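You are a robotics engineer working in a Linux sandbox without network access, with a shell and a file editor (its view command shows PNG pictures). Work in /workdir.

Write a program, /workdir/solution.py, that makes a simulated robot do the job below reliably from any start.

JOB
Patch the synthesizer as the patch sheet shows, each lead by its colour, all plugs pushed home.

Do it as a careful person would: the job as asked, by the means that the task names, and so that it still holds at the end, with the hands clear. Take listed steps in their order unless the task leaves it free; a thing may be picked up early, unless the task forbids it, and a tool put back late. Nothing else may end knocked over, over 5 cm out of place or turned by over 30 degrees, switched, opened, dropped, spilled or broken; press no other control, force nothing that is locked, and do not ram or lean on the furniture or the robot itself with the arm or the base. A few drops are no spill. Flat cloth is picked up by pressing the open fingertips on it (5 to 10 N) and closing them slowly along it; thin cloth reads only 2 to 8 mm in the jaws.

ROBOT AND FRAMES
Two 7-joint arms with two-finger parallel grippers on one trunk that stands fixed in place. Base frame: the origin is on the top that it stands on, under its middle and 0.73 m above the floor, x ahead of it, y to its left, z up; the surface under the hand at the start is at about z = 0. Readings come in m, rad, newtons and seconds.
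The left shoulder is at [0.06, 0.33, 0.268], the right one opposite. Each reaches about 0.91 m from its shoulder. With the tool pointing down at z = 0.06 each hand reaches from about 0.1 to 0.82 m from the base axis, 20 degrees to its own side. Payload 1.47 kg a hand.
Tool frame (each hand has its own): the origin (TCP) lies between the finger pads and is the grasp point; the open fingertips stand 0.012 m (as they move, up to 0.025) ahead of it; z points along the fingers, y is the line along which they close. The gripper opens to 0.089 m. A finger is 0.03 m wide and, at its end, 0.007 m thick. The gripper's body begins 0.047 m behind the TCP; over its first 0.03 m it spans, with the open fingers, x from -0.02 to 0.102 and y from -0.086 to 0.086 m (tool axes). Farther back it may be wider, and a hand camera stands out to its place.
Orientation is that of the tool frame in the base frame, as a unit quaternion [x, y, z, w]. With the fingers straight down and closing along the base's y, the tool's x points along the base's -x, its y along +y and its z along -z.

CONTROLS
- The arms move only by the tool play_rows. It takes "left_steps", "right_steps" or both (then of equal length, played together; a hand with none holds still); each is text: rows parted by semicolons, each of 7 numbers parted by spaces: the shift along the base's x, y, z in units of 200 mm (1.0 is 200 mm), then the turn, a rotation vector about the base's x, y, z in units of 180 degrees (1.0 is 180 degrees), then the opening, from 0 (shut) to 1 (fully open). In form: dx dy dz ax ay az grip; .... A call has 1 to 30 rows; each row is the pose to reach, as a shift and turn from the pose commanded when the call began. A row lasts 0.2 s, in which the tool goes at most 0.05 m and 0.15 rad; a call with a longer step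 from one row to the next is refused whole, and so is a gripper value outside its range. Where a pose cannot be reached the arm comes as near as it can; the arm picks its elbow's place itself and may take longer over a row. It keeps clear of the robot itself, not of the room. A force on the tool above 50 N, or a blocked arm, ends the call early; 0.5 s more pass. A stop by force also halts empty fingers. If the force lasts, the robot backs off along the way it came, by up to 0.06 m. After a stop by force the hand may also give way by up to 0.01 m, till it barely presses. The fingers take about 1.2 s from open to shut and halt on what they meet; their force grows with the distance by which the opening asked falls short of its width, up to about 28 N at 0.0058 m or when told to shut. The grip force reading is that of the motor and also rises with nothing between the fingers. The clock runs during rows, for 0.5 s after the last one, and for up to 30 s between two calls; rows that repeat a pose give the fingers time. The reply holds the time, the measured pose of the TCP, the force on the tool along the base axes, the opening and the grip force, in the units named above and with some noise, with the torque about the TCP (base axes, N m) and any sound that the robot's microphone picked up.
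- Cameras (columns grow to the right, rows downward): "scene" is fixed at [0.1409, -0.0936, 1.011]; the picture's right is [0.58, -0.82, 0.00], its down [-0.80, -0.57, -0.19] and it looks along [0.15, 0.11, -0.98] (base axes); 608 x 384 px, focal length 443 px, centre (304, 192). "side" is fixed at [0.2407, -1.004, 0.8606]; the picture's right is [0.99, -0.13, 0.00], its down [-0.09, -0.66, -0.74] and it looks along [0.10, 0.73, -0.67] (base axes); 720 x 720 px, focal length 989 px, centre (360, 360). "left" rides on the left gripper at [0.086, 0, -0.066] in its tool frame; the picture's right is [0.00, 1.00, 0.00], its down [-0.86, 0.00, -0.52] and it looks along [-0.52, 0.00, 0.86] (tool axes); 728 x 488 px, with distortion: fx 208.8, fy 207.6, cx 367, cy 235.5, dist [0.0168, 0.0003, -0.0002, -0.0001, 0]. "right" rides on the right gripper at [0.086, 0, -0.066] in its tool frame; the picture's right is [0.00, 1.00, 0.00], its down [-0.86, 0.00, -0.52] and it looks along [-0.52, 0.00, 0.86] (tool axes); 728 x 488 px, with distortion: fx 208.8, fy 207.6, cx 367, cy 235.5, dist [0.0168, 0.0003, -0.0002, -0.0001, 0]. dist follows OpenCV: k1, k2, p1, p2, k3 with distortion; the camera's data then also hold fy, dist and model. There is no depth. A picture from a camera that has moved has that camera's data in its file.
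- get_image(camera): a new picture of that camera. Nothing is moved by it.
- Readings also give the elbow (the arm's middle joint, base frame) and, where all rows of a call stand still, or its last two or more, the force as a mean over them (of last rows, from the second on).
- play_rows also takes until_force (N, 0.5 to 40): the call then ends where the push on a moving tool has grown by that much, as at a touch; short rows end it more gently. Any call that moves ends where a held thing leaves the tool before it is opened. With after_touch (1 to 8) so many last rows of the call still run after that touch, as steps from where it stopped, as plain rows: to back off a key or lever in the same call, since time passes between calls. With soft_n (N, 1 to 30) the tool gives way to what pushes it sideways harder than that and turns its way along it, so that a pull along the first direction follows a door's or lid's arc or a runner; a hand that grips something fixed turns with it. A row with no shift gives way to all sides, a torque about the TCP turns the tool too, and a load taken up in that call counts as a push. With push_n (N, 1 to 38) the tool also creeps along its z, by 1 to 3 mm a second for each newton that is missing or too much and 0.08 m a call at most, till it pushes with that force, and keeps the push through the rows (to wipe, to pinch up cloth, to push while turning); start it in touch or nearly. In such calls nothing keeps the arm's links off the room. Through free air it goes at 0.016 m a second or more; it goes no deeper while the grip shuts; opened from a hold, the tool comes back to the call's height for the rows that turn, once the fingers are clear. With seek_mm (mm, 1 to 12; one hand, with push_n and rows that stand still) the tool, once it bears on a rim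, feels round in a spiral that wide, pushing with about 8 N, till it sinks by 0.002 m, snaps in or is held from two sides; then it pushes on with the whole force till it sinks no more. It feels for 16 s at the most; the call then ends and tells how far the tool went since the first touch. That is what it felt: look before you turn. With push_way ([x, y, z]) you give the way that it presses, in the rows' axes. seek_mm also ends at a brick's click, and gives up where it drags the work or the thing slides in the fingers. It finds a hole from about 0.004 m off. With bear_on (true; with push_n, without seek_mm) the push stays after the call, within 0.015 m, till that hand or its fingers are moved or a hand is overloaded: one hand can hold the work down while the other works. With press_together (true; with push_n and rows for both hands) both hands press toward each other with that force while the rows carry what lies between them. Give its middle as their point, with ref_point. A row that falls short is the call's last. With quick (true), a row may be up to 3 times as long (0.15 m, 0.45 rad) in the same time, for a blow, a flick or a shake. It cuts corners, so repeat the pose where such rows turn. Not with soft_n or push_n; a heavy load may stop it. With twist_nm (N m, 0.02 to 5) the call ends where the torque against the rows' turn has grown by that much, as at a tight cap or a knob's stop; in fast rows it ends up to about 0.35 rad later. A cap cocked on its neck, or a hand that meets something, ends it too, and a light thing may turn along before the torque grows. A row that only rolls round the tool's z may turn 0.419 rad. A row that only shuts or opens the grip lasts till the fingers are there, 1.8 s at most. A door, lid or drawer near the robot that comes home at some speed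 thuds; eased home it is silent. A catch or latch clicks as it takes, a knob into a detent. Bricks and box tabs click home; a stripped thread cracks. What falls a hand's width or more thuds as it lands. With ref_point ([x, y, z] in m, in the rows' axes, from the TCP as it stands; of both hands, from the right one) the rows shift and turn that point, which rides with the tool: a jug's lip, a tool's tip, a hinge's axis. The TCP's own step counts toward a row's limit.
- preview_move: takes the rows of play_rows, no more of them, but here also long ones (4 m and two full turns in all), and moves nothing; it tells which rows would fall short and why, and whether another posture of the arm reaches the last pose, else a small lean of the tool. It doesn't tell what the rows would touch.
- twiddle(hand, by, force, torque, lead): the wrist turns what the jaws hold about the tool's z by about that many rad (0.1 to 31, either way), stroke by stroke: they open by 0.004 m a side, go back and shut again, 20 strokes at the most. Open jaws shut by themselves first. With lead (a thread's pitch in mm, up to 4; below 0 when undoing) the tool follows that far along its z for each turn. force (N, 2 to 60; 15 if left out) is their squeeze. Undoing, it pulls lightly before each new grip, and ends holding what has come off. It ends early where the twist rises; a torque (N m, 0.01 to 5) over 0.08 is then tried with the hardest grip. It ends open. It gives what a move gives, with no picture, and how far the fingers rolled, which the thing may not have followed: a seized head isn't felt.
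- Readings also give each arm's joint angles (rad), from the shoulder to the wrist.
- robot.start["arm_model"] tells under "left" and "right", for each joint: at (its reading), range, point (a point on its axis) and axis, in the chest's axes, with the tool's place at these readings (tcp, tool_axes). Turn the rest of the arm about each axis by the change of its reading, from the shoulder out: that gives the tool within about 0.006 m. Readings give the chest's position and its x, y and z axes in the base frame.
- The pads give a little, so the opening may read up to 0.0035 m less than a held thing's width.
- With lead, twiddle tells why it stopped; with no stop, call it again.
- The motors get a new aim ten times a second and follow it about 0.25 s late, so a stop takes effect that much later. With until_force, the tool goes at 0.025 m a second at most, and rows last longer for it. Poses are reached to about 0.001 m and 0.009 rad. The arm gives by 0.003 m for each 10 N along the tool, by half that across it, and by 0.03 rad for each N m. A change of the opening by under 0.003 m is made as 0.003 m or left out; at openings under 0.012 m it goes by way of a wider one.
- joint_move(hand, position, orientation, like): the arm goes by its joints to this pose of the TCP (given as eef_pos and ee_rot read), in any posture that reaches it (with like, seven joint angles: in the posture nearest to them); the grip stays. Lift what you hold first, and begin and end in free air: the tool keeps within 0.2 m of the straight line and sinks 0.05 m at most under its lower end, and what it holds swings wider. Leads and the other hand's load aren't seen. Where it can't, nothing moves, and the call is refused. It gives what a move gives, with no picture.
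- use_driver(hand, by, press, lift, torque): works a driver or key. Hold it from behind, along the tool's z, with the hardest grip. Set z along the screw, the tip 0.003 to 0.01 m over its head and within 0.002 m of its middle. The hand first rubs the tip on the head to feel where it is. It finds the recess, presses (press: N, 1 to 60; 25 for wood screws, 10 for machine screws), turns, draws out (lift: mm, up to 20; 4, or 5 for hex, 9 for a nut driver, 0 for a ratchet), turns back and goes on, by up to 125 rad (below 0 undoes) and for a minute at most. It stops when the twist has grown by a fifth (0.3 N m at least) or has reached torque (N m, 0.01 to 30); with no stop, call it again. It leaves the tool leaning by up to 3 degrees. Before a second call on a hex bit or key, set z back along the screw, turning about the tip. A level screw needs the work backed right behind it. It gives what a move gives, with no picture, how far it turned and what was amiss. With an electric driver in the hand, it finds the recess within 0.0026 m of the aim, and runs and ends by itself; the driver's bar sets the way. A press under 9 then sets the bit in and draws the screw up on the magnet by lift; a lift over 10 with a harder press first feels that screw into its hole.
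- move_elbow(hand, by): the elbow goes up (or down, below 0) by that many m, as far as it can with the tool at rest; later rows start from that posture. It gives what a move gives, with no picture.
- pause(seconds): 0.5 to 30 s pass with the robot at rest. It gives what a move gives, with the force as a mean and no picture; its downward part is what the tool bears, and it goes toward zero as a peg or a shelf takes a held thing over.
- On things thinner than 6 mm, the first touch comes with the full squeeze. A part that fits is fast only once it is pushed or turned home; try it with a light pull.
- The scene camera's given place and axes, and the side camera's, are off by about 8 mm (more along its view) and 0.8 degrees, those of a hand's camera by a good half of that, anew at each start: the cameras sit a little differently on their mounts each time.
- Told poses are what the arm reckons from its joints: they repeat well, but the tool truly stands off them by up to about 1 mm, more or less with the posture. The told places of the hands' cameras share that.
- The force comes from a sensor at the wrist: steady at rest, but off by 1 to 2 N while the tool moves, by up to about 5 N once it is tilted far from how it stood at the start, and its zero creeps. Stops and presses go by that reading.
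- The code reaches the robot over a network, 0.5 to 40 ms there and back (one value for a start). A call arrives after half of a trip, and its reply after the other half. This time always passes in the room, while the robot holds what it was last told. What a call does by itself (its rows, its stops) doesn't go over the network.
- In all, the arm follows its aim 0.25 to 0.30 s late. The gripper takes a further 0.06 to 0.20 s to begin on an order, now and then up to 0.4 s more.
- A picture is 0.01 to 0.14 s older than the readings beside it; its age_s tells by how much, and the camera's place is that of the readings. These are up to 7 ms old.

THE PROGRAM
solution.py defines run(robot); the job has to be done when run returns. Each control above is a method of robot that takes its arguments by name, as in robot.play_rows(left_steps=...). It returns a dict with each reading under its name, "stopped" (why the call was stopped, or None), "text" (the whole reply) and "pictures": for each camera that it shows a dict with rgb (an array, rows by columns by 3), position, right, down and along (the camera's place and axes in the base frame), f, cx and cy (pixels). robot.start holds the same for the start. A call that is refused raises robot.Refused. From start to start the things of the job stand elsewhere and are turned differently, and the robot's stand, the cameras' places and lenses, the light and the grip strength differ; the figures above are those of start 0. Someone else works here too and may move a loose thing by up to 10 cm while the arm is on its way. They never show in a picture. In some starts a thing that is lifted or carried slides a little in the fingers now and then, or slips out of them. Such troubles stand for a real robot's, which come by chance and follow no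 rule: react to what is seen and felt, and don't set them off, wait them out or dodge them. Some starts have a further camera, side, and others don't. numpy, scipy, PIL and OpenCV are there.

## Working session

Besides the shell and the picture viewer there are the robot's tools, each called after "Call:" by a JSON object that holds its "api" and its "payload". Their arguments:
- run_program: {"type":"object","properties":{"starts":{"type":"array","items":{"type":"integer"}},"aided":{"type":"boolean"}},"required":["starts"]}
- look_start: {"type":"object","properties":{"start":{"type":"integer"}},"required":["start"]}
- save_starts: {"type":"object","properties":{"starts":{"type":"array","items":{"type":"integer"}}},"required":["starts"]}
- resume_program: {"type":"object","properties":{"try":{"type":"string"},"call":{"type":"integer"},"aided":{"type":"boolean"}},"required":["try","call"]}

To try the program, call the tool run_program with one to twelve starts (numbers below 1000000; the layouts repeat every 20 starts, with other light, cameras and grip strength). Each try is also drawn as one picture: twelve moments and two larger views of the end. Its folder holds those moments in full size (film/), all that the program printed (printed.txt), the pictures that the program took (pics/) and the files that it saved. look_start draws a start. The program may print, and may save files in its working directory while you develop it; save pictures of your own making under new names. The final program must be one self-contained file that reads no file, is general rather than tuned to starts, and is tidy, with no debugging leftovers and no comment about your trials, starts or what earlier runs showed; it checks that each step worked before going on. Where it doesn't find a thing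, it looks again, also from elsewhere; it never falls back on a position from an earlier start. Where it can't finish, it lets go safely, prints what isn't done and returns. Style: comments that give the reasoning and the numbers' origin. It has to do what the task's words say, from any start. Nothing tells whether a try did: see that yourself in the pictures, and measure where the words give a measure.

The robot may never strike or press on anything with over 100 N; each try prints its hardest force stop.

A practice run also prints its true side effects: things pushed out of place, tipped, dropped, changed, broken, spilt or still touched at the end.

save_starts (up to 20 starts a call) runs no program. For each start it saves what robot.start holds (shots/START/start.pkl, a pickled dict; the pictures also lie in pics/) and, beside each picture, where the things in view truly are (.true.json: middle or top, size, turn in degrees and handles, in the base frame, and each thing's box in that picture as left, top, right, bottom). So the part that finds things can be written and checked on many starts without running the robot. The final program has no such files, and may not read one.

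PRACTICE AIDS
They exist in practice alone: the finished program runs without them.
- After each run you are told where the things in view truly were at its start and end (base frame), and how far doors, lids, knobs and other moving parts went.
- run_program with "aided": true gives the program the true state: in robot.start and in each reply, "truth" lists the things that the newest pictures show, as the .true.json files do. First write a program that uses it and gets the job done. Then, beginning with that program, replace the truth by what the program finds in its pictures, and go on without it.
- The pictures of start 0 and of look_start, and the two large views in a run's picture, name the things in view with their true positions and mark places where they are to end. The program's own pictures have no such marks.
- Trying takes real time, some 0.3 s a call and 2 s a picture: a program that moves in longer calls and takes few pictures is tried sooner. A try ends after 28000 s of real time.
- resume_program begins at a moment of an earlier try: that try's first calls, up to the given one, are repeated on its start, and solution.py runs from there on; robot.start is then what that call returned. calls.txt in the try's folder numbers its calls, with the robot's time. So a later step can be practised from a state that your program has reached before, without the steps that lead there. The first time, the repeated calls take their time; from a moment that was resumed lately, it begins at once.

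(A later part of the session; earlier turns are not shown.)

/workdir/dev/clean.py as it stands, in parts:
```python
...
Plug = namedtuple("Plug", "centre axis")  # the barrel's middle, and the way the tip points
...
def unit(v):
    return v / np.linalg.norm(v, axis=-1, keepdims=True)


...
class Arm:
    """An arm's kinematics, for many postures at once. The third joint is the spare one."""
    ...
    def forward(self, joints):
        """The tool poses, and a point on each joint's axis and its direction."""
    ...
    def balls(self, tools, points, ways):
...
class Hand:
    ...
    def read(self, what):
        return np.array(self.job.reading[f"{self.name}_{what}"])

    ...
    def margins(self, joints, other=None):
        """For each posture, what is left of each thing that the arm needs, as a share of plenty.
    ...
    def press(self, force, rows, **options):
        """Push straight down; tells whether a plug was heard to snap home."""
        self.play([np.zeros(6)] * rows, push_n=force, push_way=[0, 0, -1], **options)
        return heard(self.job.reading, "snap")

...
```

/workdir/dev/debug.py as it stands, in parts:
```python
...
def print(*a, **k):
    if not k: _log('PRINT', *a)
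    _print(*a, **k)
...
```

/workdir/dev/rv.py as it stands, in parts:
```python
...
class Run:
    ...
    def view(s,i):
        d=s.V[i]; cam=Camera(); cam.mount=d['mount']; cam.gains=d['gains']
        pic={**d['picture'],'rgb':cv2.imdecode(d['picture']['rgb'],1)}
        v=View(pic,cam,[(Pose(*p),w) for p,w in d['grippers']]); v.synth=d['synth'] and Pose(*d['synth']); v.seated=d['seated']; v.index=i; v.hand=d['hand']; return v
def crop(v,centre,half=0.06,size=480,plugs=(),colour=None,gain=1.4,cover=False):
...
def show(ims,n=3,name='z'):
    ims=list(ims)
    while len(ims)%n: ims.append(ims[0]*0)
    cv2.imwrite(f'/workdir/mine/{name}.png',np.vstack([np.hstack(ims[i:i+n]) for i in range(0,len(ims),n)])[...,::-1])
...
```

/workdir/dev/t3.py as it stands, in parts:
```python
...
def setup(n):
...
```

Call:
{"api": "run_program", "payload": {"starts": [2,9,12,7], "aided": true}}

```text
start 2: the program ran to its end; ended at 2927 s after 1690 calls; force stops 1, the hardest at 50 N; side effects: none; picture: runs/019_start2/film.png
truly, at the start (base frame, m): yellow synthesizer lead middle [0.414, -0.296, 0.013]; yellow synthesizer plug middle [0.273, -0.274, 0.017], turned -90.0 degrees; yellow synthesizer plug middle [0.274, -0.318, 0.017], turned -90.0 degrees; green synthesizer lead middle [0.41, 0.229, 0.013]; green synthesizer plug middle [0.269, 0.251, 0.017], turned -90.0 degrees; green synthesizer plug middle [0.27, 0.207, 0.017], turned -90.0 degrees; red synthesizer lead middle [0.415, -0.39, 0.013]; red synthesizer plug middle [0.274, -0.369, 0.017], turned -90.0 degrees; red synthesizer plug middle [0.274, -0.413, 0.017], turned -90.0 degrees; blue synthesizer lead middle [0.411, 0.135, 0.013]; blue synthesizer plug middle [0.27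, 0.156, 0.017], turned -90.0 degrees; blue synthesizer plug middle [0.27, 0.112, 0.017], turned -90.0 degrees; desktop synthesizer middle [0.368, -0.081, 0.045], turned -90.0 degrees; synthesizer kit board middle [0.368, -0.081, 0.005], turned -90.0 degrees; patch sheet middle [0.649, -0.054, 0.133], turned -90.0 degrees
truly, at the end (base frame, m): yellow synthesizer lead middle [0.368, -0.091, 0.138]; yellow synthesizer plug middle [0.363, -0.005, 0.076], turned -125.0 degrees; yellow synthesizer plug middle [0.309, -0.206, 0.076], turned -143.0 degrees; green synthesizer lead middle [0.419, -0.055, 0.105]; green synthesizer plug middle [0.409, 0.115, 0.036], turned 170.0 degrees; green synthesizer plug middle [0.309, -0.106, 0.076], turned -110.0 degrees; red synthesizer lead middle [0.319, -0.062, 0.119]; red synthesizer plug middle [0.363, -0.106, 0.076], turned 100.0 degrees; red synthesizer plug middle [0.307, 0.044, 0.076], turned -133.0 degrees; blue synthesizer lead middle [0.358, -0.05, 0.123]; blue synthesizer plug middle [0.362, 0.044, 0.076], turned -135.0 degrees; blue synthesizer plug middle [0.308, -0.056, 0.076], turned -124.0 degrees
Trouble: the left arm was stopped: stopped in row 6 (left hand): the arm was blocked (forearm on something outside); the commanded pose is now the measured one.
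Looking for the red lead: the robot refused a move: it found no way there; nothing moved.
Looking for the red lead: the robot refused a move: it found no way there; nothing moved.
Trouble: the red plug is not where it was.
Trouble: the green plug is not where it was.
Trouble: the green plug is not where it was.
Trouble: the green plug is not where it was.
Trouble: the left arm has no room for a straight move.
Letting go: the right arm was stopped: stopped in row 4 (right hand): the force on the tool passed its limit at 50 N (the readings are from after the stop); the commanded pose is now the measured one.
A cord has caught on the right hand.
Looking for the blue lead: the right arm was stopped: stopped (right hand): the held thing left the tool; the commanded pose is now the measured one.
Trouble: the blue plug is not where it was.
Trouble: something lies under the fingers.
Trouble: something lies under the fingers.
Trouble: something lies under the fingers.
Trouble: the left arm has no clear way back.
Trouble: something lies under the fingers.
Trouble: something lies under the fingers.
Looking for the green lead: the left arm was stopped: stopped (left hand): the arm was blocked (forearm on something outside); the commanded pose is now the measured one.
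Looking for the green lead: the left hand finds no place to look from.
Trouble: something lies under the fingers.
Trouble: something lies under the fingers.
Trouble: something lies under the fingers.
Trouble: something lies under the fingers.
Trouble: something lies under the fingers.
Looking for the green lead: the left arm was stopped: stopped (left hand): the arm was blocked (forearm on something outside); the commanded pose is now the measured one.
Looking for the green lead: the left hand finds no place to look from.
Trouble: something lies under the fingers.
Trouble: something lies under the fingers.
Not done: no green plug is in the OUT jack 6.

start 9: the program ran to its end; ended at 2763 s after 1688 calls; force stops 0; side effects: none; picture: runs/019_start9/film.png
truly, at the start (base frame, m): yellow synthesizer lead middle [0.363, -0.208, 0.013]; yellow synthesizer plug middle [0.222, -0.189, 0.017], turned -89.0 degrees; yellow synthesizer plug middle [0.223, -0.233, 0.017], turned -89.0 degrees; green synthesizer lead middle [0.353, 0.316, 0.013]; green synthesizer plug middle [0.212, 0.336, 0.017], turned -89.0 degrees; green synthesizer plug middle [0.213, 0.292, 0.017], turned -89.0 degrees; red synthesizer lead middle [0.365, -0.303, 0.013]; red synthesizer plug middle [0.224, -0.284, 0.017], turned -89.0 degrees; red synthesizer plug middle [0.225, -0.328, 0.017], turned -89.0 degrees; blue synthesizer lead middle [0.355, 0.222, 0.013]; blue synthesizer plug middle [0.214, 0.241, 0.017], turned -89.0 degrees; blue synthesizer plug middle [0.215, 0.197, 0.017], turned -89.0 degrees; patch sheet middle [0.595, 0.027, 0.133], turned -90.0 degrees; desktop synthesizer middle [0.314, 0.006, 0.045], turned -89.0 degrees; synthesizer kit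 board middle [0.314, 0.006, 0.005], turned -89.0 degrees
truly, at the end (base frame, m): yellow synthesizer lead middle [0.238, -0.018, 0.126]; yellow synthesizer plug middle [0.308, 0.081, 0.076], turned 72.0 degrees; yellow synthesizer plug middle [0.257, -0.12, 0.076], turned -139.0 degrees; green synthesizer lead middle [0.347, -0.089, 0.12]; green synthesizer plug middle [0.311, -0.119, 0.076], turned -150.0 degrees; green synthesizer plug middle [0.255, -0.02, 0.076], turned -38.0 degrees; red synthesizer lead middle [0.342, 0.09, 0.137]; red synthesizer plug middle [0.31, -0.019, 0.076], turned -85.0 degrees; red synthesizer plug middle [0.252, 0.13, 0.077], turned 28.0 degrees; blue synthesizer lead middle [0.243, 0.125, 0.097]; blue synthesizer plug middle [0.307, 0.131, 0.076], turned -178.0 degrees; blue synthesizer plug middle [0.254, 0.03, 0.076], turned 42.0 degrees
The blue plug is no longer in its jack.
A cord has tugged at the hand.
A cord has tugged at the hand.
A cord has tugged at the hand.
A cord has tugged at the hand.
A cord has tugged at the hand.
Trouble: the cord is caught.
A cord has tugged at the hand.
A cord has tugged at the hand.
A cord has tugged at the hand.
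Laying the blue plug down: the cord is caught.
Trouble: something lies under the fingers.
Trouble: something lies under the fingers.
Trouble: something lies under the fingers.
Trouble: the robot refused a move: it found no way there; nothing moved.
Trouble: the robot refused a move: it found no way there; nothing moved.
Trouble: the robot refused a move: it found no way there; nothing moved.
Trouble: something lies under the fingers.
Trouble: something lies under the fingers.
A cord has tugged at the hand.
A cord has tugged at the hand.
A cord has tugged at the hand.
A cord has tugged at the hand.
A cord has tugged at the hand.
Trouble: the cord is caught.
A cord has tugged at the hand.
A cord has tugged at the hand.
A cord has tugged at the hand.
Laying the blue plug down: the cord is caught.
Trouble: something lies under the fingers.
Trouble: the robot refused a move: it found no way there; nothing moved.
Trouble: the robot refused a move: it found no way there; nothing moved.
Trouble: the robot refused a move: it found no way there; nothing moved.
Trouble: something lies under the fingers.
A cord has tugged at the hand.
Trouble: something is in the other hand's way.
Trouble: the robot refused a move: it found no way there; nothing moved.
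Trouble: the robot refused a move: it found no way there; nothing moved.
Trouble: the robot refused a move: it found no way there; nothing moved.
A cord has caught on the left hand.
Trouble: the robot refused a move: it found no way there; nothing moved.
All four leads are patched.

start 12: the program ran to its end; ended at 1440 s after 886 calls; force stops 1, the hardest at 50 N; side effects: none; picture: runs/019_start12/film.png
truly, at the start (base frame, m): yellow synthesizer lead middle [0.414, -0.138, 0.013]; yellow synthesizer plug middle [0.274, -0.116, 0.017], turned -90.0 degrees; yellow synthesizer plug middle [0.274, -0.16, 0.017], turned -90.0 degrees; green synthesizer lead middle [0.414, 0.387, 0.013]; green synthesizer plug middle [0.274, 0.409, 0.017], turned -90.0 degrees; green synthesizer plug middle [0.274, 0.365, 0.017], turned -90.0 degrees; red synthesizer lead middle [0.414, -0.233, 0.013]; red synthesizer plug middle [0.274, -0.211, 0.017], turned -90.0 degrees; red synthesizer plug middle [0.274, -0.255, 0.017], turned -90.0 degrees; blue synthesizer lead middle [0.414, 0.292, 0.013]; blue synthesizer plug middle [0.274, 0.314, 0.017], turned -90.0 degrees; blue synthesizer plug middle [0.274, 0.27, 0.017], turned -90.0 degrees; desktop synthesizer middle [0.369, 0.077, 0.045], turned -90.0 degrees; synthesizer kit board middle [0.369, 0.077, 0.005], turned -90.0 degrees; patch sheet middle [0.645, 0.077, 0.133], turned -90.0 degrees
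truly, at the end (base frame, m): yellow synthesizer lead middle [0.386, 0.049, 0.112]; yellow synthesizer plug middle [0.365, 0.152, 0.076], turned -151.0 degrees; yellow synthesizer plug middle [0.31, -0.048, 0.076], turned -110.0 degrees; green synthesizer lead middle [0.335, -0.06, 0.106]; green synthesizer plug middle [0.365, -0.048, 0.076], turned -137.0 degrees; green synthesizer plug middle [0.31, 0.052, 0.076], turned -160.0 degrees; red synthesizer lead middle [0.38, 0.157, 0.122]; red synthesizer plug middle [0.365, 0.052, 0.076], turned -78.0 degrees; red synthesizer plug middle [0.31, 0.202, 0.076], turned -2.0 degrees; blue synthesizer lead middle [0.398, 0.123, 0.151]; blue synthesizer plug middle [0.31, 0.102, 0.076], turned -65.0 degrees; blue synthesizer plug middle [0.365, 0.202, 0.076], turned -13.0 degrees
Trouble: the robot refused a move: it found no way there; nothing moved.
Trouble: the robot refused a move: it found no way there; nothing moved.
Trouble: the robot refused a move: it found no way there; nothing moved.
Trouble: the right arm was stopped: stopped (right hand): the force on the tool passed its limit at 50 N (the readings are from after the stop); the commanded pose is now the measured one.
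All four leads are patched.

start 7: the program ran to its end; ended at 1288 s after 751 calls; force stops 0; side effects: none; picture: runs/019_start7/film.png
truly, at the start (base frame, m): yellow synthesizer lead middle [0.408, -0.218, 0.013]; yellow synthesizer plug middle [0.266, -0.203, 0.017], turned -87.0 degrees; yellow synthesizer plug middle [0.269, -0.247, 0.017], turned -87.0 degrees; green synthesizer lead middle [0.382, 0.306, 0.013]; green synthesizer plug middle [0.241, 0.321, 0.017], turned -87.0 degrees; green synthesizer plug middle [0.243, 0.278, 0.017], turned -87.0 degrees; red synthesizer lead middle [0.413, -0.313, 0.013]; red synthesizer plug middle [0.271, -0.298, 0.017], turned -87.0 degrees; red synthesizer plug middle [0.273, -0.342, 0.017], turned -87.0 degrees; blue synthesizer lead middle [0.387, 0.212, 0.013]; blue synthesizer plug middle [0.245, 0.227, 0.017], turned -87.0 degrees; blue synthesizer plug middle [0.248, 0.183, 0.017], turned -87.0 degrees; desktop synthesizer middle [0.353, -0.005, 0.045], turned -87.0 degrees; synthesizer kit board middle [0.353, -0.005, 0.005], turned -87.0 degrees; patch sheet middle [0.645, -0.012, 0.133], turned -90.0 degrees
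truly, at the end (base frame, m): yellow synthesizer lead middle [0.348, -0.011, 0.118]; yellow synthesizer plug middle [0.344, 0.07, 0.076], turned -110.0 degrees; yellow synthesizer plug middle [0.299, -0.133, 0.076], turned -122.0 degrees; green synthesizer lead middle [0.378, -0.113, 0.12]; green synthesizer plug middle [0.354, -0.13, 0.076], turned -112.0 degrees; green synthesizer plug middle [0.295, -0.033, 0.076], turned -101.0 degrees; red synthesizer lead middle [0.364, 0.063, 0.116]; red synthesizer plug middle [0.349, -0.031, 0.076], turned -88.0 degrees; red synthesizer plug middle [0.287, 0.116, 0.076], turned 21.0 degrees; blue synthesizer lead middle [0.372, 0.078, 0.109]; blue synthesizer plug middle [0.292, 0.017, 0.076], turned -86.0 degrees; blue synthesizer plug middle [0.342, 0.119, 0.076], turned 4.0 degrees
All four leads are patched.
```

```bash
cd /workdir; ./sm 019 | sed -E 's/Trouble: //g; s/A cord has tugged at the hand\./TUG/g; s/the robot refused a move: it found no way there; nothing moved\./NOWAY/g; s/something lies under the fingers/UNDER/g' | cut -c1-330
```

```text
== 019_start12
0@88 red d-r OUT3 s ssnap 
1@171 red g-r regrip SYNTH MOVED 28 [0.0018 0.0011 0.    ] -0.000476452 IN0 s ssnap 
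2@334 green d-l SYNTH MOVED 36 [-0.0007 -0.0023  0.    ] -0.002710 IN3 s ssnap 
3@471 green g-l regrip OUT5 s ssnap 
4@627 blue d-l IN2 s ssnap 
5@737 blue g-r REFUSED "NOWAY" 
6@773 blue g-r REFUSED "NOWAY" 
7@797 blue g-r REFUSED "NOWAY" 
8@826 yellow d-r IN5 s x push_home snap 
9@932 yellow g-r draw_out 
10@994 yellow SYNTH MOVED 80 [0.001  0.0018 0.    ] 0.0013479627 g-r regrip OUT1 s ssnap inspect 
11@1197 blue g-r  t1236 the force on the tool passed its limit at 50 N (the readings are from after the stop) "the right arm was stopped: stopped (right hand): the force on the tool passed its limit at 50 N" 
12@1247 blue g-r regrip OUT0 s s push_home snap inspect "All four leads are patched." END 
== 019_start2the left forearm leant on something, up to 40 N t33 the arm was blocked (forearm on something outside) "the left arm was stopped: stopped in row 6 (left hand): the arm was blocked (forearm on somethi" 
0@124 red d-r OUT3 s x push_home snap 
1@243 red REFUSED "Looking for the red lead: NOWAY" REFUSED "Looking for the red lead: NOWAY" g-r "the red plug is not where it was." 
2@309 red g-r regrip IN0 s x push_home snap 
3@463 green d-r IN3 s ssnap 
4@566 green g-l "the green plug is not where it was." 
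5@614 green g-l "the green plug is not where it was." 
6@688 green g-l "the green plug is not where it was." 
7@766 blue g-l draw_out 
8@840 blue g-l draw_out 
9@904 blue g-l draw_out 
10@981 blue g-r regrip thud OUT0 s x push_home snap 
11@1156 blue g-l draw_out 
12@1223 blue g-l regrip "the left arm has no room for a straight move." lay_down  t1341 the force on the tool passed its limit at 50 N (the readings are from after the stop) "Letting go: the right arm was stopped: stopped in row 4 (right hand): the force on the tool passed its l" 
13@1341 blue "A cord has caught on the right hand." thud t1373 the held thing left the tool "Looking for the blue lead: the right arm was stopped: stopped (right hand): the held thing left the tool" g-r "the blue plug is not where it was." 
14@1426 blue g-r "UNDER." 
15@1486 blue g-r "UNDER." 
16@1540 blue g-r "UNDER." 
17@1597 yellow d-r IN5 s ssnap 
18@1715 yellow g-l draw_out 
19@1786 yellow "the left arm has no clear way back." 
20@1801 yellow g-r regrip OUT1 s x push_home snap inspect 
21@2032 green g-r "UNDER." 
22@2085 green g-r "UNDER." 
23@2139 green the left forearm leant on something, up to 54 N t2164 the arm was blocked (forearm on something outside) "Looking for the green lead: the left arm was stopped: stopped (left hand): the arm was blocked (forearm " "Looking for the green lead: the left hand finds no place to look from." g-r "UNDER." 
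24@2263 blue g-r regrip IN2 s x push_home snap inspect 
25@2481 green g-r "UNDER." 
26@2530 green g-r "UNDER." 
27@2587 green g-l "UNDER." inspect 
28@2671 green g-r "UNDER." 
29@2717 green the left forearm leant on something, up to 55 N t2735 the arm was blocked (forearm on something outside) "Looking for the green lead: the left arm was stopped: stopped (left hand): the arm was blocked (forearm " "Looking for the green lead: the left hand finds no place to look from." g-r "UNDER." 
30@2825 green g-l "UNDER." inspect "Not done: no green plug is in the OUT jack 6." END 
== 019_start7
0@76 red d-r OUT3 s ssnap 
1@161 red g-r regrip SYNTH MOVED 26 [-0.0019 -0.0005  0.    ] 0.0012623 IN0 s ssnap 
2@320 green SYNTH MOVED 29 [0.0019 0.0014 0.    ] 0.0006097917 d-l IN3 s x push_home snap 
3@443 green g-l regrip OUT5 s s push_home snap 
4@604 blue d-l IN2 s ssnap 
5@721 blue g-r regrip OUT0 s s push_home snap 
6@894 yellow d-r IN5 s ssnap 
7@999 yellow g-l draw_out 
8@1066 yellow g-r regrip OUT1 s s push_home snap inspect "All four leads are patched." END 
== 019_start9
0@71 red d-r OUT3 s ssnap 
1@176 red g-r regrip IN0 s x push_home snap 
2@352 green d-l IN3 s ssnap 
3@470 green g-l regrip OUT5 s ssnap 
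4@637 blue d-l OUT0 s x push_home inspect "The blue plug is no longer in its jack." 
5@827 blue g-l regrip "TUG" "TUG" "TUG" "TUG" "TUG" "the cord is caught." lay_down "TUG" "TUG" "TUG" "Laying the blue plug down: the cord is caught." 
6@958 blue g-l "UNDER." 
7@1012 blue g-l "UNDER." 
8@1068 blue g-l "UNDER." 
9@1124 yellow d-r IN5 s ssnap 
10@1225 yellow g-l REFUSED "NOWAY" 
11@1270 yellow g-l REFUSED "NOWAY" 
12@1314 yellow g-l REFUSED "NOWAY" inspect 
13@1394 blue g-l "UNDER." 
14@1449 blue g-l "UNDER." 
15@1513 blue g-l regrip "TUG" "TUG" "TUG" "TUG" "TUG" "the cord is caught." lay_down "TUG" "TUG" "TUG" "Laying the blue plug down: the cord is caught." 
16@1642 blue g-l "UNDER." 
17@1692 yellow g-l REFUSED "NOWAY" 
18@1738 yellow g-l REFUSED "NOWAY" 
19@1785 yellow g-l REFUSED "NOWAY" inspect 
20@1857 blue g-l "UNDER." 
21@1911 blue g-l regrip "TUG" thud t1990 TOUCH "something is in the other hand's way." 
22@1996 blue d-l OUT0 s ssnap 
23@2097 blue g-r REFUSED "NOWAY" 
24@2132 blue g-r REFUSED "NOWAY" 
25@2174 blue g-r REFUSED "NOWAY" 
26@2218 yellow g-l draw_out "A cord has caught on the left hand." 
27@2290 yellow g-l REFUSED "NOWAY" 
28@2338 yellow g-l regrip OUT1 s ssnap inspect 
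29@2546 blue g-r regrip IN2 s x push_home snap inspect "All four leads are patched." END 
```

```bash
cd /workdir && cat > sg <<'E'
#!/bin/bash
# sg RUN SNAP [regex] [width]: the log of one attempt
awk -v s="SNAP $2 " -v e="SNAP $(($2+1)) " 'index($0,s){p=1} index($0,e){p=0} p' /workdir/runs/$1*/log.txt | sed -E "s/^\[ *[0-9]+\] *//; s/'hardest press.*//; s/dq0.0[0-3]//; s/\['stopped in row ([0-9]+) \((left|right) hand\): /[r\1 /; s/  +/ /g" | grep -E "${3:-.}" | cut -c1-${4:-200}
E
chmod +x sg; for r in 019_start12 019_start2 019_start9; do grep -B1 REFUSED runs/$r/log.txt | grep -v "^--" | sed -E "s/^\[ *[0-9]+\] *//; s/([0-9]\.[0-9]{3})[0-9]+/\1/g; s/'orientation[^]]*\],//" | cut -c1-200 | awk 'NR%6==1||NR%6==2'; done; ./sg 019_start12 11 "" | tail -22
```

```text
joint r #371 t773 [0.219, 0.251, 0.313] q [ 1.14  0.45  0.32  1.23 -0.31  1.47 -1.63] dq0.03 F [0.1, 0.1, -0.6] w 0.022  
REFUSED joint_move {'hand': 'right', 'position': [0.219, 0.251, 0.175],  'like': [1.119, 0.485, 0.299, 1.572, -0.344, 1.102, -1.558]} the robot refused a move: it found no way there; nothing moved
joint r #127 t258 [0.145, -0.464, 0.249] q [-1.99 -0.94  0.24  2.69  0.48  1.87  1.66] dq0.05 F [0.3, 0.5, -0.2] w 0.036  ['stops so far: 1']
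REFUSED joint_move {'hand': 'right', 'position': [0.127, -0.458, 0.249],  'like': [-2.235, -0.997, 0.299, 2.697, 0.491, 1.956, 1.518]} the robot refused a move: it found no way there; nothing moved
joint l #616 t1270 [0.194, -0.177, 0.311] q [ 1.23  0.17  0.06  1.6   0.06  1.38 -1.71] dq0.06 F [-0.4, 0.7, -0.2] w 0.022  ['head pan, tilt: [-0.023, 1.093]']
REFUSED joint_move {'hand': 'left', 'position': [0.193, -0.177, 0.164],  'like': [1.287, 0.252, -1.110e-16, 1.912, 0.086, 0.987, -1.743]} the robot refused a move: it found no way there; nothing moved
joint l #856 t1739 [0.192, -0.178, 0.310] q [ 1.24  0.17  0.04  1.6   0.07  1.38 -1.7 ] dq0.04 F [-1.1, 0.9, -0.5] w 0.022  ['head pan, tilt: [-0.023, 1.093]']
REFUSED joint_move {'hand': 'left', 'position': [0.193, -0.178, 0.164],  'like': [1.285, 0.253, -1.110e-16, 1.910, 0.092, 0.988, -1.745]} the robot refused a move: it found no way there; nothing moved
joint r #1055 t2132 [0.123, 0.156, 0.312] q [ 0.67  0.12  0.87  1.7  -0.18  1.42 -1.73] dq0.03 F [1.3, -1.0, 0.1] w 0.030  ['head pan, tilt: [-0.023, 1.093]']
REFUSED joint_move {'hand': 'right', 'position': [0.121, 0.156, 0.197],  'like': [0.640, 0.211, 0.9, 1.953, -0.280, 1.126, -1.632]} the robot refused a move: it found no way there; nothing moved
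joint l #1161 t2335 [0.233, -0.209, 0.166] q [ 0.92  0.53  0.61  1.61 -0.69  1.31 -0.96] dq0.01 F [-0.5, 1.7, -0.7] w 0.030  ['head pan, tilt: [-0.023, 1.093]']
REFUSED joint_move {'hand': 'left', 'position': [0.233, -0.209, 0.069],  'like': [0.910, 0.685, 0.6, 1.676, -0.819, 1.163, -0.828]} the robot refused a move: it found no way there; nothing moved
TRUTH [('b', [0.309, 0.102, 0.076], -65.0, 1), ('b', [0.242, 0.25, 0.017], 74.0, 83)]
joint l #599 t1224 [0.1906, 0.1462, 0.3135] q [ 0.76 -0.94 0.29 2.51 -0.03 1.52 -1.68] F [-0.1, -0.3, -0.5] w 0.03 
joint l #600 t1225 [0.5326, 0.2728, 0.541] q [ 0.12 -0.5 0.01 2.01 -0.02 0.79 -2.22] F [-0.2, 0.3, -1.3] w 0.03 
joint l #601 t1226 [0.5603, 0.3304, 0.5724] q [-0. -0.45 0. 1.95 0.01 0.71 -2.31] F [-0.2, 0.5, -1.5] w 0.03 
choose_grip
<- choose_grip 0.3s right c[0.244 0.2499 0.0184] ax[-0.989 0.075 -0.125] open 0.030 cost 2.83 held [ 0.0045 -0. 0.0172] [ 1. -0. 0.] q [ 1.04 0.72 0.3 1.63 -0.43 0.84 -1.37]
take blue
play_ r #602 t1228 [0.56, -0.33, 0.572] q [-0.01 -0.45 0.01 1.96 0.01 0.7 -2.31] F [-0.5, -0.1, 0.0] w 0.0296 
joint r #603 t1230 [0.4732, 0.0977, 0.4146] q [ 0.8 0.14 0.03 1.46 -0.08 1.19 -1.87] F [-0.8, 0.2, 0.2] w 0.0296 
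joint r #604 t1232 [0.2555, 0.2487, 0.3119] q [ 1.29 0.47 0. 1.18 -0.13 1.46 -1.62] F [-0.7, 0.3, -0.3] w 0.0296 
joint r #605 t1234 [0.2544, 0.2493, 0.1645] q [ 1.27 0.51 0.03 1.54 -0.16 1.07 -1.56] F [-0.4, -0.1, -0.1] w 0.0296 
NOTE t1236 ['stops so far: 1, the hardest at 50 N', 'stopped (right hand): the force on the tool passed its limit at 50 N (the readings are from after the stop); the commanded pose is now the measured
joint r #606 t1236 [0.2586, 0.2471, 0.0927] q [ 1.11 0.62 0.22 1.58 -0.33 0.97 -1.44] dq0.08 F [-1.4, -0.3, 2.0] w 0.03 ['stops so far: 1, the hardest at 50 N', 'stopped (right hand): the force on the
<- take TROUBLE the right arm was stopped: stopped (right hand): the force on the tool passed its limit at 50 N (the readings are from after the stop); the commanded pose is now the measured one [('y'
<- plug_in TROUBLE the right arm was stopped: stopped (right hand): the force on the tool passed its limit at 50 N (the readings are from after the stop); the commanded pose is now the measured one 
PRINT Trouble: the right arm was stopped: stopped (right hand): the force on the tool passed its limit at 50 N (the readings are from after the stop); the commanded pose is now the measured one.
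let_go blue
let_go blue
play_ r #607 t1240 [0.2596, 0.2468, 0.1904] q [ 1.09 0.52 0.26 1.47 -0.29 1.18 -1.49] F [-0.4, -0.1, -0.3] w 0.0296 3 ['stops so far: 1, the hardest at 50 N']
joint r #608 t1241 [0.26, 0.2469, 0.1903] q [ 1.24 0.5 0.06 1.47 -0.19 1.17 -1.56] dq0.06 F [-0.5, 0.0, -0.5] w 0.0296 ['stops so far: 1, the hardest at 50 N']
play_ r #609 t1246 [0.2584, 0.2466, 0.2878] q [ 1.24 0.49 0.08 1.22 -0.19 1.44 -1.58] F [-0.2, 0.0, 0.0] w 0.0296 3 ['stops so far: 1, the hardest at 50 N']
play_ r #610 t1248 [0.2586, 0.2471, 0.3116] q [ 1.24 0.5 0.09 1.13 -0.19 1.52 -1.6 ] F [-0.3, -0.1, -0.1] w 0.0296 3 ['stops so far: 1, the hardest at 50 N']
```

```bash
cd /workdir && for s in 1 4 5 6 13 14 21; do ./sg 019_start2 $s "<- find_loose|TRUTH|<- choose|<- fit_plug \S+ \(\[[0-9]+\],|TOUCH" 210 | grep -v "^play.*[^H]'\]$" ; echo; done
```

```text
<- find_loose 23.2s ['c[ 0.3927 -0.2323 0.0766] ax[-0.422 -0.892 -0.162]']
TRUTH [('r', [0.363, -0.106, 0.076], 96.0, 1), ('r', [0.36, -0.307, 0.032], -5.0, 56)]
<- choose_grip 0.6s right c[ 0.3927 -0.2323 0.0766] ax[-0.422 -0.892 -0.162] open 0.030 cost 0.50 held [0.0138 0. 0.0177] [ 0.91 0. -0.42] q [ 0.15 -0.26 -0. 2.82 1.17 0.53 1.14]
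<- fit_plug 0.1s ([35], 'red', 'c[ 0.3773 -0.2711 0.0766] ax[-0.353 -0.921 -0.162]', [[1.0, 0.2]])

<- find_loose 11.7s ['c[0.2704 0.1951 0.0163] ax[-0.472 0.872 -0.134]']
TRUTH [('g', [0.27, 0.199, 0.018], -154.0, 81), ('g', [0.308, -0.106, 0.076], -109.0, 1)]
<- choose_grip 0.4s left c[0.2704 0.1951 0.0163] ax[-0.472 0.872 -0.134] open 0.030 cost 1.77 held [-0. -0. 0.0198] [ 0.98 -0. 0.22] q [-0.2 -0.31 0.9 2.89 0.45 0.59 2.19]
<- fit_plug 0.1s ([56], 'green', 'c[0.271 0.1947 0.0163] ax[-0.453 0.881 -0.135]', [[0.99, 0.55]])

<- find_loose 19.4s ['c[0.2708 0.1953 0.0171] ax[-0.47 0.868 -0.161]']
TRUTH [('g', [0.27, 0.199, 0.018], -154.0, 81), ('g', [0.308, -0.106, 0.076], -109.0, 1)]
<- choose_grip 0.4s left c[0.2708 0.1953 0.0171] ax[-0.47 0.868 -0.161] open 0.030 cost 1.75 held [-0.0048 -0. 0.0203] [ 0.9 -0. 0.43] q [-0.21 -0.17 0.9 2.77 0.03 0.74 2.55]
<- fit_plug 0.1s ([61], 'green', 'c[0.2747 0.1845 0.0171] ax[-0.532 0.831 -0.161]', [[0.96, 0.46]])

<- find_loose 17.5s ['c[0.2705 0.1956 0.0189] ax[-0.471 0.866 -0.166]']
TRUTH [('g', [0.27, 0.199, 0.018], -154.0, 81), ('g', [0.308, -0.106, 0.076], -109.0, 1)]
<- choose_grip 0.7s left c[0.2705 0.1956 0.0189] ax[-0.471 0.866 -0.166] open 0.030 cost 1.22 held [-0.0049 -0. 0.0231] [ 0.75 -0. 0.66] q [ 0.7 0.12 -0. 2.51 -0.17 1.05 2.69]
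<- fit_plug 0.1s ([66], 'green', 'c[0.2693 0.1947 0.0189] ax[-0.522 0.837 -0.166]', [[1.0, 0.57]])

play_ r #641 t1360 [0.3509, -0.346, 0.2944] q [ 0.09 -0.65 -0.11 2.42 -0.07 1.38 1.07] F [0.7, 2.6, 0.5] w 0.0064 3 ['stops so far: 2, the hardest at 50 N', 'stopped in row 11 (right hand): TOUCH']
play_ r #643 t1366 [0.3706, -0.3801, 0.2168] q [ 0.05 -0.54 -0.18 2.56 -0.11 1.11 0.98] F [0.4, 3.3, 0.7] w 0.006 3 ['stops so far: 2, the hardest at 50 N', 'stopped in row 5 (right hand): TOUCH']
<- find_loose 17.0s ['c[ 0.5331 -0.2385 0.0328] ax[ 0.148 -0.041 0.988]']
TRUTH [('b', [0.362, 0.044, 0.076], -135.0, 0), ('b', [0.551, -0.268, 0.014], -143.0, 92)]
<- choose_grip 1.8s right c[ 0.5331 -0.2385 0.0328] ax[ 0.148 -0.041 0.988] open 0.030 cost 2.05 held [0.0007 0. 0.019 ] [ 0.91 0. -0.42] q [-0.24 0.5 -0. 2.28 1.52 1.1 -2.58]
<- fit_plug 0.1s ([104], 'blue', 'c[ 0.5351 -0.2418 0.0328] ax[-0.014 0.213 0.977]', [[0.8, 0.72]])

<- find_loose 12.0s ['c[ 0.5483 -0.2653 0.0147] ax[ 0.579 -0.815 0.038]']
TRUTH [('b', [0.362, 0.044, 0.076], -135.0, 0), ('b', [0.551, -0.268, 0.014], -143.0, 92)]
<- choose_grip 0.5s right c[ 0.5483 -0.2653 0.0147] ax[ 0.579 -0.815 0.038] open 0.023 cost 2.79 held [0.0084 0. 0.0196] [ 0.98 -0. -0.21] q [ 0.09 0.35 -0. 2.23 0.46 0.55 0.63]
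<- fit_plug 0.1s ([109], 'blue', 'c[ 0.549 -0.2655 0.0147] ax[ 0.599 -0.8 0.038]', [[1.0, 0.71]])
play_ r #701 t1472 [0.5392, -0.2558, 0.0456] q [0.08 0.32 0.01 2.23 0.43 0.57 0.66] F [-0.3, 0.3, 0.5] w 0.0228 3 ['stops so far: 2, the hardest at 50 N', 'stopped in row 5 (right hand): TOUCH']

<- find_loose 21.2s ['c[0.4115 0.113 0.0366] ax[-0.18 0.714 -0.676]']
TRUTH [('g', [0.411, 0.116, 0.036], 159.0, 47), ('g', [0.308, -0.106, 0.076], -110.0, 0)]
<- choose_grip 1.3s right c[0.4115 0.113 0.0366] ax[-0.18 0.714 -0.676] open 0.023 cost 3.30 held [0.035 0. 0.0285] [0.98 0. 0.21] q [ 1.02 0.73 -0. 1.42 -0.38 1.4 -0.65]
<- fit_plug 0.0s ([150], 'green', 'c[0.41 0.1142 0.0366] ax[-0.18 0.714 -0.676]', [[1.0, 0.92]])
play_ r #979 t2073 [0.4164, 0.092, 0.0968] q [ 0.99 0.71 0.04 1.42 -0.41 1.42 -0.64] F [-0.5, 1.2, -0.4] w 0.0228 3 ['stops so far: 2, the hardest at 50 N', 'stopped in row 4 (right hand): TOUCH']
```

```bash
cd /workdir && cat > dev/h12.py <<'E'
exec(open('dev/h5.py').read().split("if __name__=='__main__':\n    job=load")[0])
job=setup(12)
for h,q,ok in ((job.right,[1.14,0.45,0.32,1.23,-0.31,1.47,-1.63],1),(job.right,[1.119,0.485,0.299,1.572,-0.344,1.102,-1.558],0),(job.right,[1.27,0.51,0.03,1.54,-0.16,1.07,-1.56],1),(job.right,[1.11,0.62,0.22,1.58,-0.33,0.97,-1.44],1),
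  (job.right,[-1.99,-0.94,0.24,2.69,0.48,1.87,1.66],1),(job.right,[-2.235,-0.997,0.299,2.697,0.491,1.956,1.518],0),(job.left,[1.23,0.17,0.06,1.6,0.06,1.38,-1.71],1),(job.left,[1.287,0.252,0,1.912,0.086,0.987,-1.743],0),
  (job.right,[0.67,0.12,0.87,1.7,-0.18,1.42,-1.73],1),(job.right,[0.640,0.211,0.9,1.953,-0.280,1.126,-1.632],0),(job.left,[0.92,0.53,0.61,1.61,-0.69,1.31,-0.96],1),(job.left,[0.910,0.685,0.6,1.676,-0.819,1.163,-0.828],0)):
    q=np.array(q); b=h.arm.balls(*h.arm.forward(q))[0]; m=np.linalg.norm(b[:,:2],axis=1)-Arm.RADII; k=m.argmin()
    print(ok,h.name,'mast %.3f'%m[k],k,b[k].round(3),h.margins(q[None])[0].round(1))
E
python3 dev/h12.py
```

```text
1 right mast 0.098 5 [ 0.148 -0.01   0.573] [ 8.9  8.   1.2 10.6  0.5  7.4  1.3]
0 right mast 0.104 4 [ 0.149 -0.054  0.536] [8.9 6.9 1.3 9.8 1.4 8.5 1.8]
1 right mast 0.086 2 [ 0.052 -0.131  0.499] [ 8.9  6.4  0.9 10.   2.4  8.6  1.8]
1 right mast 0.088 2 [ 0.082 -0.117  0.485] [ 8.9  4.7  0.9 10.1  2.9  8.3  1.9]
1 right mast 0.105 3 [ 0.094 -0.129  0.495] [1.  7.6 1.4 0.9 7.2 1.9 2.1]
0 right mast 0.149 3 [ 0.152 -0.137  0.485] [1.4 7.4 2.5 0.6 7.9 1.8 1.9]
1 left mast 0.104 6 [0.153 0.019 0.582] [8.  8.1 1.4 9.  1.5 7.7 1.9]
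0 left mast 0.100 5 [0.142 0.048 0.518] [8.4 6.8 1.3 8.1 3.  6.5 2.3]
1 right mast 0.054 7 [0.1   0.027 0.575] [9.5 8.5 0.1 8.5 1.  7.6 1.4]
0 right mast 0.065 6 [ 0.113 -0.018  0.511] [9.7 8.2 0.4 7.6 1.4 6.2 1.6]
1 left mast 0.116 5 [ 0.166 -0.006  0.496] [9.2 7.1 1.6 9.7 1.1 8.2 1.8]
0 left mast 0.115 3 [0.111 0.129 0.491] [9.7 5.2 1.6 9.7 2.2 7.8 2. ]
```

```bash
cd /workdir && ./sg 019_start9 4 "" 230 | awk '/find_hole/{p=1} p' | grep -v -E "^joint|^view" | head -40; ./sg 019_start9 5 "<- find_loose|TRUTH|<- choose|probe"; python3 - <<'E'
exec(open('dev/rv.py').read())
r=Run('019_start2'); ims=[]
P=Plug(np.array([0.2704,0.1951,0.0163])-0.0085*np.array([-0.472,0.872,-0.134]),unit(np.array([-0.472,0.872,-0.134])))
for i in (56,61,66):
    v=r.view(i); ims.append(crop(v,P.centre,size=360,plugs=[P]))
for i in (56,61,66):
    v=r.view(i); ims.append(crop(v,P.centre,size=360,plugs=[P],colour='green'))
show(ims)
E
```

```text
find_hole ('OUT', 0)
play_ l #353 t731 [0.3281, 0.1277, 0.1315] q [0.5 0.23 0. 2.08 0.21 1.51 0.24] F [-0.8, -0.1, 0.1] w 0.0154 4 ['head pan, tilt: [-0.023, 1.093]']
NOTE t736 ['the left tool went since the first touch: [-0.0033, 0.0011, -0.007]', 'head pan, tilt: [-0.023, 1.093]', 'stopped in row 5 (left hand): it sank and bears again, or is held from two sides; the commanded pose is now the 
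play_ l #354 t736 [0.3246, 0.1282, 0.1175] q [0.5 0.25 0. 2.1 0.21 1.47 0.23] F [-0.9, 0.5, 0.9] w 0.0154 ['the left tool went since the first touch: [-0.0033, 0.0011, -0.007]', 'head pan, tilt: [-0.023, 1.093]', 'stopped in row 5
probe c[0.3037 0.1319 0.0967] ax[-0.006 0.001 -1. ] [('b', [0.311, 0.13, 0.097], 66.0, 41), ('b', [0.185, 0.115, 0.017], -2.0, 82)]
play_ l #356 t738 [0.328, 0.1277, 0.1184] q [0.5 0.26 0. 2.09 0.21 1.48 0.23] F [-1.3, 0.2, -0.3] w 0.0154 7 ['head pan, tilt: [-0.023, 1.093]']
<- find_hole 12.9s True
play_ l #357 t755 [0.3264, 0.1301, 0.1142] q [0.48 0.26 0.02 2.1 0.19 1.46 0.22] F [-3.0, -1.9, 7.9] w 0.0154 ['the left tool went since the first touch: [-0.0018, 0.0024, -0.0029]', 'head pan, tilt: [-0.023, 1.093]']
probe c[0.3056 0.1342 0.0934] ax[-0.005 -0.002 -1. ] [('b', [0.314, 0.132, 0.095], 67.0, 46), ('b', [0.185, 0.115, 0.017], -3.0, 82)]
play_ l #358 t757 [0.3262, 0.1302, 0.1144] q [0.48 0.26 0.02 2.1 0.19 1.47 0.22] F [-0.9, 0.7, -0.3] w 0.0259 ['head pan, tilt: [-0.023, 1.093]']
push_home ('OUT', 0)
play_ l #361 t760 [0.3073, 0.13, 0.1488] q [ 0.38 -0.43 0.3 2.68 0.16 0.88 0.38] F [0.2, 1.0, 0.1] w 0.0259 ['head pan, tilt: [-0.023, 1.093]']
play_ l #362 t762 [0.3065, 0.1304, 0.1497] q [ 0.38 -0.43 0.3 2.68 0.16 0.89 0.38] F [0.1, 1.1, 0.1] w 0.0147 ['head pan, tilt: [-0.023, 1.093]']
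play_ l #363 t766 [0.3114, 0.1291, 0.0939] q [ 0.37 -0.23 0.27 2.69 0.22 0.74 0.28] F [-0.7, 3.7, 30.3] w 0.0147 ['head pan, tilt: [-0.023, 1.093]']
play_ l #364 t769 [0.3115, 0.1297, 0.0959] q [ 0.37 -0.23 0.27 2.68 0.22 0.75 0.27] F [-0.4, 1.1, 1.5] w 0.0256 ['head pan, tilt: [-0.023, 1.093]']
play_ l #366 t771 [0.3072, 0.131, 0.1487] q [ 0.37 -0.44 0.31 2.69 0.16 0.88 0.38] F [-0.1, 0.7, -0.5] w 0.0259 ['head pan, tilt: [-0.023, 1.093]']
play_ l #367 t772 [0.3072, 0.131, 0.1487] q [ 0.37 -0.44 0.31 2.69 0.16 0.88 0.38] F [0.0, 0.6, -0.5] w 0.0109 ['head pan, tilt: [-0.023, 1.093]']
play_ l #368 t777 [0.31, 0.1277, 0.1042] q [ 0.36 -0.29 0.32 2.72 0.18 0.72 0.36] F [-0.7, 3.9, 37.6] w 0.0131 ['head pan, tilt: [-0.023, 1.093]']
play_ l #369 t779 [0.3102, 0.1267, 0.1062] q [ 0.36 -0.3 0.32 2.71 0.18 0.73 0.36] F [-0.6, 1.1, 3.4] w 0.0259 ['head pan, tilt: [-0.023, 1.093]']
leave blue
play_ l #371 t781 [0.3098, 0.1269, 0.1144] q [ 0.36 -0.32 0.31 2.7 0.18 0.77 0.36] F [-0.5, 0.8, 0.0] w 0.0358 ['head pan, tilt: [-0.023, 1.093]']
play_ l #372 t783 [0.3447, 0.1206, 0.1266] q [ 0.33 -0.23 0.3 2.59 0.13 0.8 0.35] F [-0.7, 0.3, -0.2] w 0.0358 3 ['head pan, tilt: [-0.023, 1.093]']
play_ l #373 t788 [0.3451, 0.121, 0.2185] q [ 0.33 -0.38 0.26 2.43 0.14 1.1 0.33] F [0.1, 0.9, -0.3] w 0.0358 3 ['head pan, tilt: [-0.023, 1.093]']
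play_ l #375 t793 [0.3443, 0.1207, 0.3109] q [ 0.58 -0.42 0.03 2.2 0.04 1.37 0.42] F [-0.6, 0.4, 0.0] w 0.0358 3 ['head pan, tilt: [-0.023, 1.093]']
TRUTH [('b', [0.304, 0.105, 0.075], -151.0, 90), ('b', [0.197, 0.064, 0.017], -179.0, 90)]
TRUTH [('b', [0.304, 0.105, 0.075], -151.0, 90), ('b', [0.197, 0.064, 0.017], -179.0, 90)]
inspect
<- fit_plug 0.2s ([59, 60, 61, 62], 'red', 'c[ 0.3097 -0.0191 0.0778] ax[ 0.019 -0.022 -1. ]', [[1.0, 1.0], [1.0, 0.99], [0.9, 0.7], [0.98, 0.96]])
<- fit_plug 0.1s ([59, 60, 61, 62], 'red', 'c[0.2521 0.1295 0.0784] ax[ 0.007 -0.007 -1. ]', [[1.0, 0.98], [1.0, 0.96], [1.0, 0.95], [1.0, 0.98]])
<- fit_plug 0.2s ([59, 60, 61, 62], 'green', 'c[ 0.2547 -0.0206 0.0776] ax[ 0.001 0.008 -1. ]', [[1.0, 0.97], [1.0, 0.94], [1.0, 0.92], [1.0, 0.95]])
<- fit_plug 0.1s ([59, 60, 61, 62], 'green', 'c[ 0.3107 -0.1189 0.0787] ax[-0.009 -0.006 -1. ]', [[1.0, 0.93], [1.0, 0.79], [1.0, 0.96], [1.0, 0.94]])
<- fit_plug 0.3s ([59, 60, 61, 62], 'blue', 'c[0.2959 0.1373 0.0544] ax[-0.227 0.798 -0.559]', [[0.68, 0.78], [0.46, 0.32], [0.68, 0.6], [0.77, 0.61]])
PRINT The blue plug is no longer in its jack.
<- find_loose 13.9s ['c[0.1979 0.065 0.0157] ax[-0.015 -0.994 -0.106]', 'c[0.3025 0.1064 0.0742] ax[ 0.491 -0.867 0.086]']
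TRUTH [('b', [0.304, 0.105, 0.075], -151.0, 90), ('b', [0.197, 0.064, 0.017], -179.0, 90)]
<- choose_direct 0.1s None
<- choose_grip 0.4s left c[0.3025 0.1064 0.0742] ax[ 0.491 -0.867 0.086] open 0.030 cost 0.98 held [0.0082 0. 0.0201] [ 0.98 0. -0.21] q [ 0.74 -0.19 -0. 2.65 -0.01 0.81 -0.17]
TRUTH [('b', [0.305, 0.106, 0.075], -143.0, 90), ('b', [0.196, 0.064, 0.017], -179.0, 90)]
```

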